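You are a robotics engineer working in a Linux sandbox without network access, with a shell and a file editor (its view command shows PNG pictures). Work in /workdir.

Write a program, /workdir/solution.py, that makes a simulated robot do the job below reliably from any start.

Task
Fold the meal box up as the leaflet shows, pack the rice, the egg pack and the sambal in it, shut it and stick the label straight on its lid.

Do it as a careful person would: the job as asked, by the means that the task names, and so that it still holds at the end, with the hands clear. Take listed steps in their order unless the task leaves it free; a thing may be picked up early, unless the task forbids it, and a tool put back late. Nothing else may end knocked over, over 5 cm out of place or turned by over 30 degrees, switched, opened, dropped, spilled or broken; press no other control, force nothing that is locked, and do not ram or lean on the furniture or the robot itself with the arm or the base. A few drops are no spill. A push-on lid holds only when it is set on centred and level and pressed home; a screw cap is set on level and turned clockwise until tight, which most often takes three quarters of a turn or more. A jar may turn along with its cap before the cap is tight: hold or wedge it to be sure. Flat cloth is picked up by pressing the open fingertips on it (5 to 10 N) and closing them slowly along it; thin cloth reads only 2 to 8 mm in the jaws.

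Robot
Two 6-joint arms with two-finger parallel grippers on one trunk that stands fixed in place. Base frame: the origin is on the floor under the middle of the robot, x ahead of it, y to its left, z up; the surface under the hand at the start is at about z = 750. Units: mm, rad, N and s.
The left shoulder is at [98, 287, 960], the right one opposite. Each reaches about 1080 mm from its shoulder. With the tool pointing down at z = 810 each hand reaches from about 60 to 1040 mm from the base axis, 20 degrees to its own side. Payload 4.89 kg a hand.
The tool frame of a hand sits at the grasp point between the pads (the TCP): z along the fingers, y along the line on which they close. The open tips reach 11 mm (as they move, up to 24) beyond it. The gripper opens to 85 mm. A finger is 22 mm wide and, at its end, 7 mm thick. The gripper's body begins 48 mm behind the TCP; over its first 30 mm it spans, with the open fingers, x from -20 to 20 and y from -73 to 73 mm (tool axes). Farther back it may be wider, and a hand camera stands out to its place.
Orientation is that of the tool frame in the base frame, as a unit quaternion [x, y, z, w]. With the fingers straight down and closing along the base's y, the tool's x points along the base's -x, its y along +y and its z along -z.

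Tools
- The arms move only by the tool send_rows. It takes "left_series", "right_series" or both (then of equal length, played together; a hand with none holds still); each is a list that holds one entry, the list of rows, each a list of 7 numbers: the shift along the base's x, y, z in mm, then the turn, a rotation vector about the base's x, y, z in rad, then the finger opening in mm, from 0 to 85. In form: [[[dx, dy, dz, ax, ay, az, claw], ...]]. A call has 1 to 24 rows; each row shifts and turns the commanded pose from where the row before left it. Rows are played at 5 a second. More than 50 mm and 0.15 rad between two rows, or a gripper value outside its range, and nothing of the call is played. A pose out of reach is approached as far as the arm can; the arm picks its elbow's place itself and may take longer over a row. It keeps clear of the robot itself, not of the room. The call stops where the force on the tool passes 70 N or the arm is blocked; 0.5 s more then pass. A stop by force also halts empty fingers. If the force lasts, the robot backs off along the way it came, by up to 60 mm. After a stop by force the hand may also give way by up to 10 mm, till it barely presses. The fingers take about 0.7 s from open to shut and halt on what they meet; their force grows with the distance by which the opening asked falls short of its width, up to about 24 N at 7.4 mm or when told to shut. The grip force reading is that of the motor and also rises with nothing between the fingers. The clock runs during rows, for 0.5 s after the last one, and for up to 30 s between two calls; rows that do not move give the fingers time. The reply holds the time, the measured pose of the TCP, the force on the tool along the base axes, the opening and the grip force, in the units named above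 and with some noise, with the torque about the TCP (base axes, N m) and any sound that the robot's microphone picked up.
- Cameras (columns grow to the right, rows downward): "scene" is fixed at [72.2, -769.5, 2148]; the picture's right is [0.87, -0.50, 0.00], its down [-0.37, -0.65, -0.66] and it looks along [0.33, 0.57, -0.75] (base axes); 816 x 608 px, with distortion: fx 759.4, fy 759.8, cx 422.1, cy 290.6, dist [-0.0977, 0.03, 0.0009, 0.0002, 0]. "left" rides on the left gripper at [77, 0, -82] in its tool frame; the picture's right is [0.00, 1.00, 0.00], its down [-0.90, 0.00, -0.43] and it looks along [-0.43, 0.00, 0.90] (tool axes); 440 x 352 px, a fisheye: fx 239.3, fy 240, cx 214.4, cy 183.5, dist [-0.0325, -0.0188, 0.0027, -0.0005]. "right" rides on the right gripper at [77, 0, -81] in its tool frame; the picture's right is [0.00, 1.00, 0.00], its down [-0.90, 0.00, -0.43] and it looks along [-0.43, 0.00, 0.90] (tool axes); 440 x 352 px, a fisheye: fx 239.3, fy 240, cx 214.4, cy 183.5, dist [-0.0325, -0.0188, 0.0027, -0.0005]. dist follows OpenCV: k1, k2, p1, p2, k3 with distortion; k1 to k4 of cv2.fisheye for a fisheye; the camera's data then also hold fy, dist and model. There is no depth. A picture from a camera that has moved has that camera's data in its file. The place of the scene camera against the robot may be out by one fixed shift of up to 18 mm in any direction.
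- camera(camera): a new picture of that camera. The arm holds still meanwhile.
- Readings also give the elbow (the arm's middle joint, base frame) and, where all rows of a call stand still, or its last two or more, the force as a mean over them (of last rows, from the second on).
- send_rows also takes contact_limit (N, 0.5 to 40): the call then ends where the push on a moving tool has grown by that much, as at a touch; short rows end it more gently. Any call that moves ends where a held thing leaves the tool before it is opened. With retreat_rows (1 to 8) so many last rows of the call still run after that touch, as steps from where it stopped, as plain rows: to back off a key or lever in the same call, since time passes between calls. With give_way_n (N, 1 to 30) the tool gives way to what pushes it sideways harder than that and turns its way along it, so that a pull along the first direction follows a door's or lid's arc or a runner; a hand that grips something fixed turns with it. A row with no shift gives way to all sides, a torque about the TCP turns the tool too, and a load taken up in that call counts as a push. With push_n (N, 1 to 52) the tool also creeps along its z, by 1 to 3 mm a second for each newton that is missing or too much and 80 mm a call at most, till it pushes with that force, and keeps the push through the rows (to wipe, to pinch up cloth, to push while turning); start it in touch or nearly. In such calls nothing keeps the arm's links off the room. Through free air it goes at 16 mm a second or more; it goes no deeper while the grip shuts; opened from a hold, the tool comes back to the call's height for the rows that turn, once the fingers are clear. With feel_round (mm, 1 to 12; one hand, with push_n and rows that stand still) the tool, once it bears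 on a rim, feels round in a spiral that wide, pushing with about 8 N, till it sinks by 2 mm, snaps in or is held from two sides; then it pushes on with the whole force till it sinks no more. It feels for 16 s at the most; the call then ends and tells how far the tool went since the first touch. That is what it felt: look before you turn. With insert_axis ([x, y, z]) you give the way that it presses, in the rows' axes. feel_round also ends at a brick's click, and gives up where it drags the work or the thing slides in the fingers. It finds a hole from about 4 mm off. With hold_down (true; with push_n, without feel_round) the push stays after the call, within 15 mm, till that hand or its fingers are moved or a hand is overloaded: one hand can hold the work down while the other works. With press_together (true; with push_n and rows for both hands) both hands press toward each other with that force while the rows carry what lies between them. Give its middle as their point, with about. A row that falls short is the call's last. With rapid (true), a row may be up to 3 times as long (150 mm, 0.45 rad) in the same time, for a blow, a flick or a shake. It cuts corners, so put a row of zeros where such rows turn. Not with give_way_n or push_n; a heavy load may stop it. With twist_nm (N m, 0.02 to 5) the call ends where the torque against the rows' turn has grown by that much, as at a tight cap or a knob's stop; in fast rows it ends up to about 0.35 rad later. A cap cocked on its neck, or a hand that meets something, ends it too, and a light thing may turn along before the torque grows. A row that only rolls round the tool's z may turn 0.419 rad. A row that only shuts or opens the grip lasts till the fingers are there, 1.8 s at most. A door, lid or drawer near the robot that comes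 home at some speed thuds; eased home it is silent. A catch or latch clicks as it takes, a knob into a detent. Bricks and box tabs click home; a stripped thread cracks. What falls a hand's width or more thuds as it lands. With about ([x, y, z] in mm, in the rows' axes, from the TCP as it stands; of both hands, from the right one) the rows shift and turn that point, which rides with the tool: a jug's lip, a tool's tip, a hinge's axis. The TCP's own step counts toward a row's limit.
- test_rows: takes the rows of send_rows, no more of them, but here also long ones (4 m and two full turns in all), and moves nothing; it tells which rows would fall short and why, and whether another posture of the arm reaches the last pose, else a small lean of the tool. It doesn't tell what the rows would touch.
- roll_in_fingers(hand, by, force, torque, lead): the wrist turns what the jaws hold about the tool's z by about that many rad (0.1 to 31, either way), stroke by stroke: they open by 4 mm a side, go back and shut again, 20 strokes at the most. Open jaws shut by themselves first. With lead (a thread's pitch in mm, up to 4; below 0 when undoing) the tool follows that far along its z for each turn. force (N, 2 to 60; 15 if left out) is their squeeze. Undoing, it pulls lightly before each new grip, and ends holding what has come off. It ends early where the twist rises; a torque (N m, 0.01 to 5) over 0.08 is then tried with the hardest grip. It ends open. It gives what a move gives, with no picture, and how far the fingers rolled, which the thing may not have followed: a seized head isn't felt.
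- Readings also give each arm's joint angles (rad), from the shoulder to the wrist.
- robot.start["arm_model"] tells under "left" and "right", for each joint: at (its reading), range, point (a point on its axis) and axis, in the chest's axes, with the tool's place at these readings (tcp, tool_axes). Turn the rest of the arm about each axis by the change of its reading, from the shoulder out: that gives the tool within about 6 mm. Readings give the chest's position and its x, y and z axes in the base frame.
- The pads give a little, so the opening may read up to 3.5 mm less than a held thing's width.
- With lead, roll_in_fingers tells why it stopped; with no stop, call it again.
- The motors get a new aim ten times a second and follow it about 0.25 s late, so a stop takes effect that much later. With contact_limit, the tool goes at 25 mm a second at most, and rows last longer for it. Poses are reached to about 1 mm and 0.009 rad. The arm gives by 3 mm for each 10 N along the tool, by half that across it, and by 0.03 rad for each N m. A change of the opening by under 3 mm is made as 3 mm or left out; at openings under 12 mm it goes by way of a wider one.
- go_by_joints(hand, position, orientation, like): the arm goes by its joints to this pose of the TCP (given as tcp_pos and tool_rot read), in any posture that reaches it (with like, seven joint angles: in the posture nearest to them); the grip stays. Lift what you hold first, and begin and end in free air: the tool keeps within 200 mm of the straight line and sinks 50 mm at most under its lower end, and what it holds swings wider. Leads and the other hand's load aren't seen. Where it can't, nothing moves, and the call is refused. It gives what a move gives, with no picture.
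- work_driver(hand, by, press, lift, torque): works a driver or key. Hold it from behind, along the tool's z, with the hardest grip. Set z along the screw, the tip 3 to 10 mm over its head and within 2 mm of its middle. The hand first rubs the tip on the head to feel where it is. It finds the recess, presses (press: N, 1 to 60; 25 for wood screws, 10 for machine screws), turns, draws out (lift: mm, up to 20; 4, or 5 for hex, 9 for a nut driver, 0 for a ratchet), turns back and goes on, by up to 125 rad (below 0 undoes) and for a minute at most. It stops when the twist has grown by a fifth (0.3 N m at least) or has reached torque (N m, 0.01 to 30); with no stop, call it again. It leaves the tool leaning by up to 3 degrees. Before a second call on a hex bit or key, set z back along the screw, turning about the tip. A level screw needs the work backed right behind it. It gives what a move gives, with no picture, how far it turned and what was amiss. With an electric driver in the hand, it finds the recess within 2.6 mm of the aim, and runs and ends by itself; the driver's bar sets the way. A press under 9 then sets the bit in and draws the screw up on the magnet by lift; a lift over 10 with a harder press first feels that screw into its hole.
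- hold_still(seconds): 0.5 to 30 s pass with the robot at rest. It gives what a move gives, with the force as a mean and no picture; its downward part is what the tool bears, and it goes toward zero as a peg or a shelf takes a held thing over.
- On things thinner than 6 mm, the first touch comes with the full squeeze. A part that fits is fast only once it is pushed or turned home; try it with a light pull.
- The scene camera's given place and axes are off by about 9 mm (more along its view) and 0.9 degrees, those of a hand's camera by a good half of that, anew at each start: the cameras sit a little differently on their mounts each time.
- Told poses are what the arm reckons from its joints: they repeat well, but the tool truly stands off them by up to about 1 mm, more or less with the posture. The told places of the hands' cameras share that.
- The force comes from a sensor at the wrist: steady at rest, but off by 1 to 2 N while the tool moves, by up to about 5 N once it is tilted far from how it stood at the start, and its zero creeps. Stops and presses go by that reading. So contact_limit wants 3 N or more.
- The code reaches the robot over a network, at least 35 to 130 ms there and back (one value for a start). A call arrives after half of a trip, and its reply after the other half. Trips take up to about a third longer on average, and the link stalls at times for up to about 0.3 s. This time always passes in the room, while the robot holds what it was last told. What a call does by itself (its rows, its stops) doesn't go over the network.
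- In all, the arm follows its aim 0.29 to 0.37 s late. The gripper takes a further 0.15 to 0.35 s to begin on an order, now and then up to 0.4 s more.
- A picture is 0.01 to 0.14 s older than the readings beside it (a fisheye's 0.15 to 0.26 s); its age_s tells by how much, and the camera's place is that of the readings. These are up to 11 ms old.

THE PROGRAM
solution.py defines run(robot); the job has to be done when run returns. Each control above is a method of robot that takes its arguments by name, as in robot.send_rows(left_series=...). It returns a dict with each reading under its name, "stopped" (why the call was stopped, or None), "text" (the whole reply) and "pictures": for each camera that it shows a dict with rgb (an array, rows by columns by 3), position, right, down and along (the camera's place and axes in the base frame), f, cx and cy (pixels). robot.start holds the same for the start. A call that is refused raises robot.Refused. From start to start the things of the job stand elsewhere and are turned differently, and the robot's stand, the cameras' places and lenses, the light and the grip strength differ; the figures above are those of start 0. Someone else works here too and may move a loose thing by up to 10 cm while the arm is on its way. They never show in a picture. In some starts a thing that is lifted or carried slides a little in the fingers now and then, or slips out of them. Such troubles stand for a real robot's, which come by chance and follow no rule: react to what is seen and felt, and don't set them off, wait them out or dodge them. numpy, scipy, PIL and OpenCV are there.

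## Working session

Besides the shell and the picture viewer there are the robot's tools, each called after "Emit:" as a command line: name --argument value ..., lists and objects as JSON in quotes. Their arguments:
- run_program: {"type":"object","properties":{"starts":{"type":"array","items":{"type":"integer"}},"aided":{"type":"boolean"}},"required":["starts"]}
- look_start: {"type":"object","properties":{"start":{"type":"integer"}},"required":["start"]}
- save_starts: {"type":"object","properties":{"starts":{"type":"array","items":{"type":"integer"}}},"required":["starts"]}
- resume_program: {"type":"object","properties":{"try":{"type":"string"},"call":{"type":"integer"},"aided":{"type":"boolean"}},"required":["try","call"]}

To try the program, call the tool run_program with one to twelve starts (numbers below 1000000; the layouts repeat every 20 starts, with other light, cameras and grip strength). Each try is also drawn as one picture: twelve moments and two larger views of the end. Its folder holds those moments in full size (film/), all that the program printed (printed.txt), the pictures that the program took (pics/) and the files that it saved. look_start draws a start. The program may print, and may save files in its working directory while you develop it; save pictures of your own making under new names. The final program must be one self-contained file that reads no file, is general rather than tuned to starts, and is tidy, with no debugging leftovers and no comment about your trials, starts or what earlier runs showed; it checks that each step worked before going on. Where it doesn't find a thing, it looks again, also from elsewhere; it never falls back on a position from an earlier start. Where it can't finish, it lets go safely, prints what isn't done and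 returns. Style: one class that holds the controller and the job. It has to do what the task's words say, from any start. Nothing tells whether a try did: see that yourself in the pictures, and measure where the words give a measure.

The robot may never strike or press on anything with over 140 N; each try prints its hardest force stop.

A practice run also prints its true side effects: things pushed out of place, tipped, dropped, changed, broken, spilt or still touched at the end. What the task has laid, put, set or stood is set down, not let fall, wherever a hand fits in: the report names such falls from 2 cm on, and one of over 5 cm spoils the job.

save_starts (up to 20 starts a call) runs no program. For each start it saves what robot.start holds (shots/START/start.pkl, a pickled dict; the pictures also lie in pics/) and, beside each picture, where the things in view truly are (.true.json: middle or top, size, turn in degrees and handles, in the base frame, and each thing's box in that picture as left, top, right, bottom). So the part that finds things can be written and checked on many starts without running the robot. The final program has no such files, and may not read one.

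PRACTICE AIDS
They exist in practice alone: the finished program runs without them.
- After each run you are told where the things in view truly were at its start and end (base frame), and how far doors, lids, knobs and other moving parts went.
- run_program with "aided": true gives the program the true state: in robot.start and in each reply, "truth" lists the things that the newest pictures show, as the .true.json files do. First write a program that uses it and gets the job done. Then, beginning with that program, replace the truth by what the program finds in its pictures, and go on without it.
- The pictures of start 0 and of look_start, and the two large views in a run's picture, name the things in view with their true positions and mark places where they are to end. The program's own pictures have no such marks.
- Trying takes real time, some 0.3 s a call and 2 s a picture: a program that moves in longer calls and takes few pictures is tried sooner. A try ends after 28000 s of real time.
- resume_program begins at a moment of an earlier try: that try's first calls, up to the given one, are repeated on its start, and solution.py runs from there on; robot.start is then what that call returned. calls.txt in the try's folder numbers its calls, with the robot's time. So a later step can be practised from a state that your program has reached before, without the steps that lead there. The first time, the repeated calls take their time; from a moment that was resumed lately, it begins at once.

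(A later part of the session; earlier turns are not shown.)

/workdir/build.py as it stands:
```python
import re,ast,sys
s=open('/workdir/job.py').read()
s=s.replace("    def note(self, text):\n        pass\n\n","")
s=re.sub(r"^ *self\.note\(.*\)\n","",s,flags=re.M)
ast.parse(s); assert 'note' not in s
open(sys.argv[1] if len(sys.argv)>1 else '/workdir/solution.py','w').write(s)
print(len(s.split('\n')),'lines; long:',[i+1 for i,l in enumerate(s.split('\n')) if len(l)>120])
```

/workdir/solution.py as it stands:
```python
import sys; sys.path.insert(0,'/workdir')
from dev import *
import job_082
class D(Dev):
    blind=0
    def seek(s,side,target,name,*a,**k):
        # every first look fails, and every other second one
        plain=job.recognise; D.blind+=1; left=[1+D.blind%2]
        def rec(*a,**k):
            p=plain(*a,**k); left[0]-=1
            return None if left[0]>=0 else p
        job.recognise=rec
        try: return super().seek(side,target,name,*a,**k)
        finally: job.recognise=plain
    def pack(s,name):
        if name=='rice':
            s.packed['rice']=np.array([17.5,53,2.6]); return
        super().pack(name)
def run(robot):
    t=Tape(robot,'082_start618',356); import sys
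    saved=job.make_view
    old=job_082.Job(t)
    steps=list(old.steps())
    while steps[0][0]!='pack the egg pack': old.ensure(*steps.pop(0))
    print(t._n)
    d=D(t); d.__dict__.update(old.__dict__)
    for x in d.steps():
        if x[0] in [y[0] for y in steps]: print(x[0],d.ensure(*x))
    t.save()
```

Emit:
resume_program --try "082_start618" --call 356 --aided false

```text
start 618: the program ran to its end; ended at 854 s after 200 calls; force stops 0; side effects: none; picture: runs/083_start618/film.png
truly, at the start (base frame, mm): meal box middle [601.0, -41.0, 751.0], turned -89.0 degrees; rice middle [749.0, 355.0, 768.0], turned 111.0 degrees; meal box inside top [605.0, -41.0, 753.0], turned -89.0 degrees; egg pack middle [670.0, 325.0, 768.0], turned 111.0 degrees; sambal middle [595.0, 296.0, 767.0], turned 111.0 degrees; label middle [636.0, -407.0, 825.0], turned -90.0 degrees; meal box right outer wall middle [604.0, -176.0, 751.0], turned to -0.0 degrees (shut 90.0, open 0.0); meal box right wall top middle [605.0, -216.0, 751.0], turned to 0.0 degrees (shut 90.0, open 0.0); meal box right front ear middle [508.0, -166.0, 751.0], turned to -0.0 degrees (shut 90.0, open 0.0); meal box right inner wall middle [606.0, -256.0, 751.0], turned to 0.0 degrees (shut 90.0, open 0.0); meal box right back ear middle [699.0, -161.0, 751.0], turned to 0.0 degrees (shut 90.0, open 0.0); meal box front wall middle [504.0, -44.0, 751.0], turned to 0.0 degrees (shut 90.0, open 0.0); meal board middle [665.0, 323.0, 765.0], turned 111.0 degrees; meal box back wall middle [698.0, -39.0, 751.0], turned to -0.0 degrees (shut 90.0, open 0.0); meal box right lid wing middle [796.0, -152.0, 751.0], turned to 0.0 degrees (shut 90.0, open 0.0); label feeder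 middle [673.0, -407.0, 787.0], turned -90.0 degrees
truly, at the end (base frame, mm): label middle [604.0, -2.0, 824.0], turned -89.0 degrees; meal box right wall top middle [604.0, -76.0, 825.0], turned to 89.5 degrees (shut 90.0, open 0.0); meal box left wall top middle [601.0, 114.0, 824.0], turned to 92.6 degrees (shut 90.0, open 0.0); meal box right outer wall middle [604.0, -80.0, 788.0], turned to 89.6 degrees (shut 90.0, open 0.0); meal box left outer wall middle [601.0, 117.0, 788.0], turned to 89.6 degrees (shut 90.0, open 0.0); meal board middle [665.0, 323.0, 765.0], turned 111.0 degrees; meal box right inner wall middle [604.0, -72.0, 789.0], turned to 90.0 degrees (shut 90.0, open 0.0); meal box left inner wall middle [601.0, 110.0, 788.0], turned to 86.8 degrees (shut 90.0, open 0.0); label feeder middle [673.0, -407.0, 787.0], turned -90.0 degrees; meal box lid middle [603.0, 19.0, 822.0], turned to 91.5 degrees (shut 90.0, open 0.0); meal box front wall middle [542.0, 18.0, 788.0], turned to 89.4 degrees (shut 90.0, open 0.0); meal box tuck flap middle [545.0, 18.0, 787.0], turned to 88.1 degrees (shut 90.0, open 0.0); meal box back wall middle [663.0, 20.0, 788.0], turned to 90.8 degrees (shut 90.0, open 0.0)
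truly, parts that move: meal box right outer wall turns from 90 (shut) to 0 (open) degrees: -0 at the start, -0 to 90.4 on the way, 89.6 at the end; meal box right wall top turns from 90 (shut) to 0 (open) degrees: 0 at the start, -0.6 to 90.8 on the way, 89.5 at the end; meal box right front ear turns from 90 (shut) to 0 (open) degrees: -0 at the start, -10.1 to 151.8 on the way, 89.5 at the end; meal box right inner wall turns from 90 (shut) to 0 (open) degrees: 0 at the start, 0 to 136.3 on the way, 90 at the end; meal box right back ear turns from 90 (shut) to 0 (open) degrees: 0 at the start, -37.9 to 148.6 on the way, 89.5 at the end; meal box front wall turns from 90 (shut) to 0 (open) degrees: 0 at the start, 0 to 148.6 on the way, 89.4 at the end; meal box back wall turns from 90 (shut) to 0 (open) degrees: -0 at the start, -0 to 151.2 on the way, 90.8 at the end; meal box right lid wing turns from 90 (shut) to 0 (open) degrees: 0 at the start, 0 to 148.6 on the way, 89.2 at the end
356
pack the egg pack True
pack the sambal True
fold the left wing True
fold the right wing True
fold the tuck flap True
shut the lid True
The label lies 1 mm and 0.7 degrees from its place.
stick the label on True
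```

```bash
cd /workdir; cp job.py job_084.py; python build.py; wc -l solution.py; grep -n "Recorder\|import \|open(" solution.py | head -30
```

```text
1441 lines; long: []
1440 solution.py
7:import re
8:from functools import partial
10:import cv2
11:import numpy as np
12:from scipy.ndimage import binary_closing, binary_erosion, binary_fill_holes, map_coordinates
13:from scipy.spatial.transform import Rotation as Rot
```

```bash
cd /workdir; sed -n 1,420p solution.py
```

```text
"""Folds a meal box from its flat blank, packs it, shuts it and sticks its label on.

Lengths are in mm and angles in degrees. The pose of a thing is x, y, z and its turn about the vertical.
The box's frame stands on the table under the middle of the base; its axes point ahead (to the lid), left and up.
A target for a hand is a position, an orientation and an opening.
"""
import re
from functools import partial

import cv2
import numpy as np
from scipy.ndimage import binary_closing, binary_erosion, binary_fill_holes, map_coordinates
from scipy.spatial.transform import Rotation as Rot

LEFT, RIGHT = 1, -1
HAND = {LEFT: 'left', RIGHT: 'right'}
DOWN = np.diag([-1.0, 1.0, -1.0])
SHOULDER = (60, 420)
PADS = np.array([0, 30, 113])
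PAD_LINES = [[(-10.8, 42.5, -12), (-10.8, 42.5, 5)], [(-6, 42.5, 11.4), (6, 42.5, 11.4)],
             [(9.5, 44, 10.1), (9.5, 48, 10.1)]]
LOOKOUTS = [(500, 310, 1080), (430, 190, 1100), (620, 430, 1050)]

TABLE, BOARD, FEEDER, CARD, FOOD_HEIGHT = 750.0, 8.0, 75.0, 2.6, 19.0
HALF_U, HALF_V, WALL, LID_TOP = 60.4, 98.4, 73.0, 76.0
LABEL_V, BAND = -20.8, 36.5
PINCH, LAY = 22.0, 36.0
# where the red band shows (ahead, left, turn) while the label hangs true over the lid
HANGING = (-9.0, 1.0, 3.0)
LOCKED = ('outer', 'top', 'inner', 'front ear', 'back ear')
# width in the jaws, lean of the hand toward the robot, place in the box (ahead, side)
FOOD = {'rice': (50, 18, 17.5, LEFT), 'egg pack': (48, 18, 22.5, RIGHT), 'sambal': (47, 0, -29, 0)}
# image in which the thing is dark, by how much at least, length and width, heights of its rims, their corner radius,
# share of the rims that must show
LOOKS = {'rice': ('not green hull', 0.25, (79, 49), (6, 15), 10, 0.4),
         'egg pack': ('not red hull', 0.25, (70, 48), (1, 20), 3, 0.4),
         'sambal': ('dim', 0.25, (47, 47), (19, 19), 23.5, 0.68),
         'sambal upside down': ('not cream', 0.62, (44, 44), (0, 17), 22, 0.64),
         'label': ('not red', 0.25, (100, 17), (0, 0), 0.1, 0.45),
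         'label in glare': ('not red hull', 0.25, (100, 17), (0, 0), 0.1, 0.45),
         'hanging label': ('not red', 0.25, (100, 13), (0, 0), 0.1, 0.2)}

# Plan views in the box's frame of what must stay clear of the board and the feeder.
BODY = [(-135, -150), (-135, 150), (95, 150), (95, -150)]
FLAT_SIDE = [(-62, 100), (-62, 251), (62, 251), (62, 100)]
EDGE_FINGER = [(-12, 250), (-12, 276), (12, 276), (12, 250)]
WING_FINGER = [(225, 105), (225, 135), (252, 141), (266, 118)]
WING_HAND = [(200, 90), (200, 135), (322, 165), (333, 135), (310, 90)]
EAR_HAND = [(118, 135), (150, 238), (116, 275), (60, 275), (-205, 208), (-130, 125)]
EAR_KNUCKLE = [(122, 135), (114, 258), (25, 256), (-118, 190), (-114, 135)]
SIDE_HAND = [(-24, 190), (-22, 338), (22, 338), (24, 190)]
HOLDER = [(-66, 205), (-66, 256), (66, 256), (66, 205)]
EAR_POSES = [((105, 139, 14), 47, 0), ((25, 133, 40), 52, 0), ((-112, 142, 90), 26, 16), ((-106, 140, 45), 28, 19)]
# working hand, its outline, the other hand's outline, and the working hand's poses nearest to its shoulder
# (fingertip, lean sideways, lean toward the robot)
STAGES = {'right ears': (RIGHT, EAR_HAND, FLAT_SIDE, EAR_POSES), 'left ears': (LEFT, EAR_KNUCKLE, HOLDER, EAR_POSES),
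          'left side': (LEFT, EDGE_FINGER, BODY, [((0, 255, 8), 22, 0)]),
          'right side': (RIGHT, SIDE_HAND, BODY, [((0, 255, 8), 22, 0)]),
          'packing': (RIGHT, EDGE_FINGER, BODY, [((-80, 56, 110), 0, 54)])}


# -------------------------------------------------------------------- geometry
def rot(axis, degrees):
    return Rot.from_euler(axis, degrees, degrees=True).as_matrix()


def sin(degrees):
    return np.sin(np.radians(degrees))


def cos(degrees):
    return np.cos(np.radians(degrees))


def placed(points, pose):
    """Points of a thing's frame in the base frame."""
    c, s = cos(pose[3]), sin(pose[3])
    return points @ np.array([[c, s, 0], [-s, c, 0], [0, 0, 1]]) + pose[:3]


def tool(turn=0.0, left=0.0, near=0.0):
    """Fingers down, turned about their own axis, the hand leaning to the left and toward the robot."""
    return rot('y', -near) @ rot('x', -left) @ rot('z', turn) @ DOWN


def tip_length(opening):
    """How far the fingertips reach beyond the TCP."""
    return 24 - 57 * (cos(6) - np.sqrt(1 - (opening / 114 - sin(6)) ** 2))


def finger_reach(direction, orientation):
    """How far the shut fingers' end stands out from their tip in a direction."""
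    x, y, z = direction @ orientation
    return max(7 * abs(x) + 7 * abs(y) - 4 * z + 4 * np.hypot(x, z), 11 * abs(x) + 13 * abs(y) - 7 * z)


def chain(lengths, bends):
    """Reach and height of the lower free edge of a row of hinged panels."""
    a = np.cumsum(bends)
    return np.dot(lengths, cos(a)) + CARD / 2 * sin(a[-1]), np.dot(lengths, sin(a)) + CARD / 2 * (1 - cos(a[-1]))


def beside(angle, length, height, lean):
    """Where the shut fingers' tip stands, out from a flap's hinge, when they touch its outside."""
    up = np.arange(0.0, 42)
    half = np.where(up < 7, 3.7 + np.sqrt(3.3 ** 2 - np.maximum(3.3 - up, 0) ** 2), 13)
    x = up * sin(lean) - half * cos(lean)
    z = height + up * cos(lean) + half * sin(lean)
    along = (z - CARD / 2 + CARD / 2 * cos(angle)) / sin(angle)
    face = along * cos(angle) + CARD / 2 * sin(angle)
    return np.max((face - x)[along <= length]), height


def outline(corners, spacing=15.0, side=LEFT):
    """Points along a closed polygon, mirrored for the right side."""
    corners = np.array(corners, float) * [1, side]
    return np.vstack([np.linspace(a, b, int(np.linalg.norm(b - a) / spacing) + 1, endpoint=False)
                      for a, b in zip(corners, np.roll(corners, -1, 0))])


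def beyond(places, pose, half):
    """How far places (x + iy) lie outside a rectangle with this pose and these half sizes."""
    z = (places - pose[..., :2] @ [1, 1j]) * np.exp(-1j * np.radians(pose[..., 3]))
    x, y = np.abs(z.real) - half[0], np.abs(z.imag) - half[1]
    return np.hypot(np.maximum(x, 0), np.maximum(y, 0)) + np.minimum(np.maximum(x, y), 0)


def gap(points, poses, block):
    """Least distance from points of the box's plan to a rectangle (pose, half sizes), for each pose of the box."""
    places = np.exp(1j * np.radians(poses[:, 3:])) * (points @ [1, 1j]) + poses[:, :2] @ [[1], [1j]]
    return beyond(places, *block).min(1)


def arm_span(side, tip, left, near, poses):
    """Distance from the shoulder to the wrist, with the fingertip at a point of the box, for each pose of the box."""
    fingers, turn = tool(0, left, near)[:, 2], np.exp(1j * np.radians(poses[:, 3] * side))
    wrist = np.array(tip) - 266 * fingers
    flat = poses[:, 0] + 1j * side * poses[:, 1] + turn * complex(*wrist[:2]) - complex(*SHOULDER)
    ahead = np.sqrt(np.maximum(abs(flat) ** 2 - 134 ** 2, 1))
    lean = (turn * complex(*fingers[:2]) * (ahead - 134j) / flat).real
    return abs(ahead + 1j * (wrist[2] - 210) + 100 * (fingers[2] - 1j * lean) / np.hypot(lean, fingers[2]))


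# -------------------------------------------------------------------- the blank
def blank():
    """The blank's panels as they lie flat: parent, foot of the crease, outline."""
    def both_sides(corners):
        return corners + [(u, -v) for u, v in corners[::-1]]

    def both_ends(corners):
        return corners + [(-u, v) for u, v in corners[::-1]]

    panels = {'base': (None, None, both_sides([(-HALF_U, HALF_V), (HALF_U, HALF_V)])),
              'front': ('base', (-HALF_U, 0),
                        both_sides([(-122, 4), (-126, 10), (-133.2, 13), (-133.2, 95), (-HALF_U, 95)])),
              'back': ('base', (HALF_U, 0), both_sides([(HALF_U, 95), (133.5, 95)])),
              'lid': ('back', (133.5, 0), both_sides([(133.5, 87), (251, 87)])),
              'tuck': ('lid', (251, 0), both_sides([(251, 82), (299, 82), (311, 76.5), (317, 62)]))}
    ear = [(63, 95), (130.8, 95), (128.7, 127), (115.7, 150.4), (63, 150.4)]
    for side, hand in HAND.items():
        for name, parent, crease, corners in (
                ('front ear', 'front', 95, [(-u, v) for u, v in ear]), ('back ear', 'back', 95, ear),
                ('wing', 'lid', 86.9,
                 [(134.4, 87), (142.4, 110), (157.8, 129.4), (184, 148.6), (198, 150.4), (220, 150.4), (243.7, 87)]),
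                ('outer', 'base', HALF_V, both_ends([(61.6, HALF_V), (61.6, 171.3)])),
                ('top', hand + ' outer', 171.3, both_ends([(57.7, 171.3), (57.7, 178.2)])),
                ('inner', hand + ' top', 178.2,
                 both_ends([(57.4, 178.2), (54.4, 248.2), (45, 248.2), (42.5, 251), (20, 251), (17.5, 248.2)]))):
            panels[f'{hand} {name}'] = parent, (0, side * crease), [(u, side * v) for u, v in corners]
    return panels


PANELS = blank()


def fold(shape, spacing):
    """Points along the rim of each panel, on both faces, in the box's frame; shape holds the creases' angles."""
    frames, rims = {}, {}
    for name, (parent, crease, corners) in PANELS.items():
        r, t = frames.get(parent, (np.eye(3), np.array([0, 0, CARD / 2])))
        if parent:
            foot = np.array([*crease, 0.0])
            turn = Rot.from_rotvec(np.cross(np.sign(foot), [0, 0, shape.get(name, 0)]), degrees=True).as_matrix()
            r, t = r @ turn, t + r @ (foot - turn @ foot)
        frames[name] = r, t
        rim = outline(corners, spacing) @ r[:, :2].T + t
        rims[name] = np.array([rim - CARD / 2 * r[:, 2], rim + CARD / 2 * r[:, 2]])
    return rims


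def firm(shape):
    """The panels whose place is sure, as they lie flat or are locked."""
    def flat(name):
        return name is None or (not shape.get(name) and flat(PANELS[name][0]))

    locked = [hand for hand in HAND.values() if shape.get(hand + ' outer', 0) > 80]
    return ([name for name in PANELS if flat(name)]
            + [f'{hand} {part}' for hand in locked for part in LOCKED]
            + ['front', 'back'] * (len(locked) == 2)
            + ['lid', 'tuck', 'left wing', 'right wing'] * (shape.get('lid', 0) > 85))


def prism(length, width, low, high, corner):
    """Rims of a block with rounded corners."""
    angles = np.add.outer([0, 90, 180, 270], np.linspace(5, 85, 5)).ravel()
    ring = np.stack([cos(angles), sin(angles)], 1)
    rim = outline(corner * ring + np.sign(ring) * [length / 2 - corner, width / 2 - corner], 5)
    return {'block': np.array([np.insert(rim, 2, z, axis=1) for z in (low, high)])}


# -------------------------------------------------------------------- pictures
def project(view, points, mount=None):
    """Pixels of points; mount is the camera's shift, and its turn about the pads, from its told place."""
    mount = view['mount'] if mount is None else mount
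    turn = Rot.from_rotvec(mount[3:], degrees=True).as_matrix()
    p = ((points - view['position']) @ view['axes'] - PADS - mount[:3]) @ turn + PADS
    radius = np.hypot(p[..., :1], p[..., 1:2]) + 1e-9
    angle = np.arctan2(radius, p[..., 2:])
    bent = angle * (1 + np.polyval([*view['dist'][::-1], 0], np.minimum(angle, 1.2) ** 2))
    return p[..., :2] / radius * bent * [view['f'], view['fy']] + [view['cx'], view['cy']]


def sample(image, pixels):
    return map_coordinates(image, [pixels[..., 1], pixels[..., 0]], order=1, output=float)


def paint(view, polygons, scale=1):
    mask = np.zeros(np.array(view['free'].shape) // scale, np.uint8)
    for pixels in polygons:
        cv2.fillPoly(mask, [np.int32(((pixels + 0.5) / scale - 0.5) * 16)], 1, shift=4)
    return mask


def hand_balls(opening):
    """Balls (x, y, z, radius) in the tool frame that cover a hand's fingers, and its body."""
    half = opening / 2
    knots = np.array([(half + 5, 8, 13), (half + 7, 40, 15), (half + 17, 55, 20),
                      (np.interp(opening, [0, 85], [38, 52]), 88, 27)])
    finger = np.vstack([np.linspace(a, b, 6) for a, b in zip(knots, knots[1:])])
    fingers = [(0, side * y, tip_length(opening) - up, radius) for side in HAND for y, up, radius in finger]
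    body = [(0, 0, -z, 48) for z in range(95, 300, 30)] + [(80, 0, -100, 34)]
    return np.array(fingers + [(0, y, -72, 24) for y in (-20, 0, 20)]), np.array(body)


def table_tint(rgb):
    """The picture's colour of the grey table, which is the least yellow of its large areas."""
    pixels = cv2.blur(rgb.astype(np.float32), (5, 5)).reshape(-1, 3)
    pixels = pixels[(pixels.min(1) > 70) & (pixels.max(1) < 230)]
    warmth = np.log(pixels[:, 0] / pixels[:, 2])
    counts, bins = np.histogram(warmth, np.arange(-0.4, 0.6, 0.02))
    first = np.argmax(counts > 0.25 * counts.max())
    grey = pixels[abs(warmth - bins[first + np.argmax(counts[first:first + 3])] - 0.01) < 0.03].mean(0)
    return grey / grey.mean()


def hulls(patches):
    """Each patch of a mask filled out to its convex hull, which covers print and glare on a thing."""
    mask = np.zeros_like(patches)
    for rim in cv2.findContours(patches, cv2.RETR_EXTERNAL, cv2.CHAIN_APPROX_SIMPLE)[0]:
        cv2.fillConvexPoly(mask, cv2.convexHull(rim), 1)
    return mask


def make_view(picture, side, hands, tint, mount):
    """A picture with the images that tell the things apart, and the mask of what the hands leave free."""
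    view = dict(picture, side=side, hand=hands[side][:2], mount=mount,
                axes=np.array([picture[k] for k in ('right', 'down', 'along')]).T)
    raw = cv2.GaussianBlur(picture['rgb'].astype(np.float32), (0, 0), 0.7)
    view['colour'] = colour = (raw / tint + 3).astype(np.float32)
    red, green, blue = np.log(colour).transpose(2, 0, 1)
    limit = np.interp(raw[..., :2].mean(2), [40, 140, 210, 235, 255], [0.15, 0.09, 0.075, 0.045, -0.04])
    view['table'] = np.clip(0.5 + (limit - red + blue) / 0.09, 0, 1)
    view['dim'] = -2 * blue
    warmth = cv2.blur(red - blue, (3, 3))
    warmth -= cv2.medianBlur(np.uint8(np.clip(warmth, -0.05, 0.05) * 1000 + 50), 121) / 1000 - 0.05
    not_cream = np.clip(abs(warmth - 0.11) / 0.04 - 1.6, 0, 1)
    view['not cream'] = cv2.morphologyEx(not_cream, cv2.MORPH_OPEN, np.ones((7, 7)))
    view['free'] = free = np.zeros(red.shape, np.uint8)
    cv2.circle(free, (int(view['cx']), int(view['cy'])), int(0.95 * view['f']), 1, -1)
    for hand, (position, axes, opening) in hands.items():
        fingers, body = hand_balls(opening)
        balls = fingers if hand == side else np.vstack([fingers, body])
        middles = position + balls[:, :3] @ axes.T
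        radii = view['f'] * np.arcsin(np.minimum(balls[:, 3] / np.linalg.norm(middles - view['position'], axis=1), 1))
        for pixel, radius in zip(project(view, middles), radii):
            cv2.circle(free, tuple(map(int, pixel)), int(radius), 0, -1)
    for key, excess in (('not green', (green - red - 0.15) / 0.24), ('not red', (red - 2 * green + blue - 0.25) / 0.4)):
        patches = binary_fill_holes(binary_closing(excess > 0, iterations=2))
        view[key] = np.clip(0.5 - excess, 0, 1) * ~binary_erosion(patches)
        view[key + ' hull'] = view[key] * ~binary_erosion(hulls(patches * free), iterations=3)
    view['coarse'] = {k: cv2.resize(view['table'] * free, None, fx=1 / k, fy=1 / k, interpolation=cv2.INTER_AREA)
                      for k in (2, 4)}
    return view


def pad_edges(view, pose):
    """Points on the outline of the open pads in their own camera, and the outward steps there."""
    lines = np.array([np.linspace(a, b, 10) * [1, side, 1] for side in HAND for a, b in PAD_LINES])
    along = np.gradient(project(view, placed(lines, pose)), axis=1)
    steps = along[..., ::-1] * [1, -1] / np.linalg.norm(along, axis=2, keepdims=True) * np.sign(lines[..., 1:2])
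    return lines.reshape(-1, 3), steps.reshape(-1, 2)


def fit_pads(views):
    """Shifts a camera's mount so that the open pads lie where its pictures show them."""
    position, axes = views[0]['hand']
    views = [dict(view, position=(views[0]['position'] - position) @ axes, axes=axes.T @ views[0]['axes'],
                  free=np.ones_like(view['free']), light=np.log(view['colour'].sum(2)) / 0.8) for view in views]
    view, brightest = views[0], np.minimum(np.max([view['colour'].mean(2) for view in views], 0), 110)
    points, steps = pad_edges(view, np.zeros(4))
    shifts = np.mgrid[-18:19, -18:19, -24:25:2].reshape(3, -1).T
    pixels = project(view, points - (shifts @ view['axes'].T)[:, None], np.zeros(6))
    rise = sum(np.sign(k) * sample(brightest, pixels + k * steps) for k in (-4, -1.5, 1.5, 4))
    view['mount'][:] = np.pad(shifts[np.argmax(rise.sum(1))], (0, 3))
    track(views, 'light', pad_edges, np.zeros(4), [0] * 4 + [5, 5, 8, 0, 0, 0] * 2, (6, 3, 3))


def silhouette(rims, sure, view, pose):
    """Points of the sure parts on a thing's outline in a picture, and the outward steps there (a pixel or 1 mm)."""
    pixels = {name: project(view, placed(rim, pose)) for name, rim in rims.items()}
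    cover = paint(view, [face for name in sure for face in pixels[name]])
    unsure = paint(view, [face for name in rims if name not in sure for face in pixels[name]])
    cover |= cv2.dilate(unsure, np.ones((9, 9)))
    clear = view['free'] * (1 - cover)
    found = []
    for name in sure:
        points, ahead = (rims[name] + np.roll(rims[name], -1, 1)) / 2, np.roll(pixels[name], -1, 1)
        along, faces = (ahead - pixels[name]).mean(0), (ahead + pixels[name]) / 2
        length = np.linalg.norm(along, axis=1, keepdims=True) + 1e-9
        distance = np.linalg.norm(placed(points[0], pose) - view['position'], axis=1, keepdims=True)
        stretch = np.maximum(view['f'] / distance, 1)
        for way in (1, -1):
            step = way * along[:, ::-1] * [1, -1] / length * stretch
            outer = np.argmax((faces * step).sum(2), 0), np.arange(len(step))
            keep = np.min([sample(image, faces[outer] + k * step)
                           for image, k in ((clear, 2.5), (clear, 5), (view['free'], -4))], 0) > 0.7
            found.append(np.hstack([points[outer], step])[keep & (length[:, 0] > 1.5)])
    found = np.vstack(found)
    return found[:, :3], found[:, 3:]


def find_edges(view, outside, pixels, steps, reach):
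    """Where the image named outside rises along each outward step, and whether it does."""
    offsets = np.arange(-reach - 4, reach + 4.1, 0.5)
    line = pixels[:, None] + offsets[:, None] * steps[:, None]
    kernel = np.array([[-1] * 6 + [-0.6, -0.3, 0, 0.3, 0.6] + [1] * 6]) / 6.9
    rise = cv2.filter2D(sample(view[outside], line), -1, kernel)[:, 8:-8]
    best = np.arange(len(pixels)), np.argmax(rise * (1 - 0.3 * (offsets[8:-8] / reach) ** 2), 1)
    edges = line[:, 8:-8][best]
    free = sample(view['free'], edges + 3 * steps) * sample(view['free'], edges - 3 * steps)
    seen = (rise[best] > 0.45) & (free > 0.9)
    offsets = np.arange(-2.5, 2.6, 0.25)
    line = edges[:, None] + offsets[:, None] * steps[:, None]
    slope = sum(np.gradient(sample(view['colour'][..., k], line), axis=1) ** 2 for k in range(3))
    slope = slope * np.hanning(len(offsets)) + 1e-12
    return edges + steps * (slope @ offsets / slope.sum(1))[:, None], seen


def track(views, outside, edge_points, pose, spread, reaches):
    """Fits a pose to the edges in the pictures and, if spread has twelve more entries, also the cameras' mounts.

    Returns the pose, the share of the outline that was found, and how far the pose may be off.
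    """
    mounts = {view['side']: view['mount'] for view in views}
    x = np.concatenate([pose] + [mounts.get(side, np.zeros(6)) for side in HAND])
    basis = np.eye(16)[np.flatnonzero(spread)] * np.pad(spread, (0, 16 - len(spread)))
    change = np.zeros(len(basis))
    for reach in reaches:
        slopes, misses, seen = [], [], []
        for view in views:
            points, steps = edge_points(view, x[:4])
            if len(points) == 0:
                continue
            mount = slice(4, 10) if view['side'] == LEFT else slice(10, 16)
            pixels = [project(view, placed(points, y[:4]), y[mount]) for y in (x, *(x + basis / 100))]
            edges, found = find_edges(view, outside, pixels[0], steps, reach)
            across = steps / (steps ** 2).sum(1, keepdims=True)
            slopes.append(100 * ((pixels[1:] - pixels[0]) * across).sum(2).T)
            misses.append(((edges - pixels[0]) * across).sum(1))
            seen.append(found)
        if not seen:
            return pose, 0.0, np.inf
        slopes, misses, seen = np.vstack(slopes), np.concatenate(misses), np.concatenate(seen)
        step = np.zeros(len(basis))
        for width in (reach, reach / 2, reach / 3, reach / 4, reach / 4):
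            weights = seen / (1 + ((misses - slopes @ step) / width) ** 2) ** 2 / 4
            step = np.linalg.solve(slopes.T * weights @ slopes + np.eye(len(basis)),
                                   slopes.T * weights @ misses - change)
        change, x = change + step, x + step @ basis
        for side, mount in mounts.items():
            mount[:] = x[4:10] if side == LEFT else x[10:]
    fits = seen & (abs(misses - slopes @ step) < 1.6)
    found, whole = (slopes.T * k @ slopes / 4 + np.eye(len(basis)) for k in (fits, 1))
    doubt = np.sqrt(np.diag(basis.T @ np.linalg.inv(found) @ basis))
    return x[:4], np.linalg.eigvals(np.linalg.solve(whole, found)).real.min(), np.max(doubt[:4] * [1, 1, 0, 2])


def contrast(views, rims, pose, scale):
    """How much table shows just outside the box's outline, less what shows inside it."""
    points = placed(np.vstack([rim.mean(0) for rim in rims.values()]), pose)
    ends = np.cumsum([rim.shape[1] for rim in rims.values()])
    total = 0.0
    for view in views:
        mask = paint(view, np.split(project(view, points), ends[:-1]), scale)
        total += (view['coarse'][scale] * (cv2.dilate(mask, np.ones((5, 5))) - 2.0 * mask)).sum()
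    return total


def search(views, rims, pose, reach):
    """The likeliest poses of the box within reach of a pose."""
    def best(middle, ranges, steps, count):
        grid = np.meshgrid(*(np.arange(-(r // s), r // s + 1) * s for r, s in zip(ranges, steps)))
        poses = middle + np.insert(np.stack(grid, -1).reshape(-1, 3), 2, 0, axis=1)
        return poses[np.argsort([-contrast(views, rims, p, 4) for p in poses])[:count]]

    coarse = np.array([24.0, 24.0, 9.0])
    found = best(pose, (reach, reach, 45), coarse, 5)
    for k in (2, 3, 5):
        found = [best(p, coarse / k, coarse / k, 1)[0] for p in found]
    return sorted(found, key=lambda p: -contrast(views, rims, p, 4))
```

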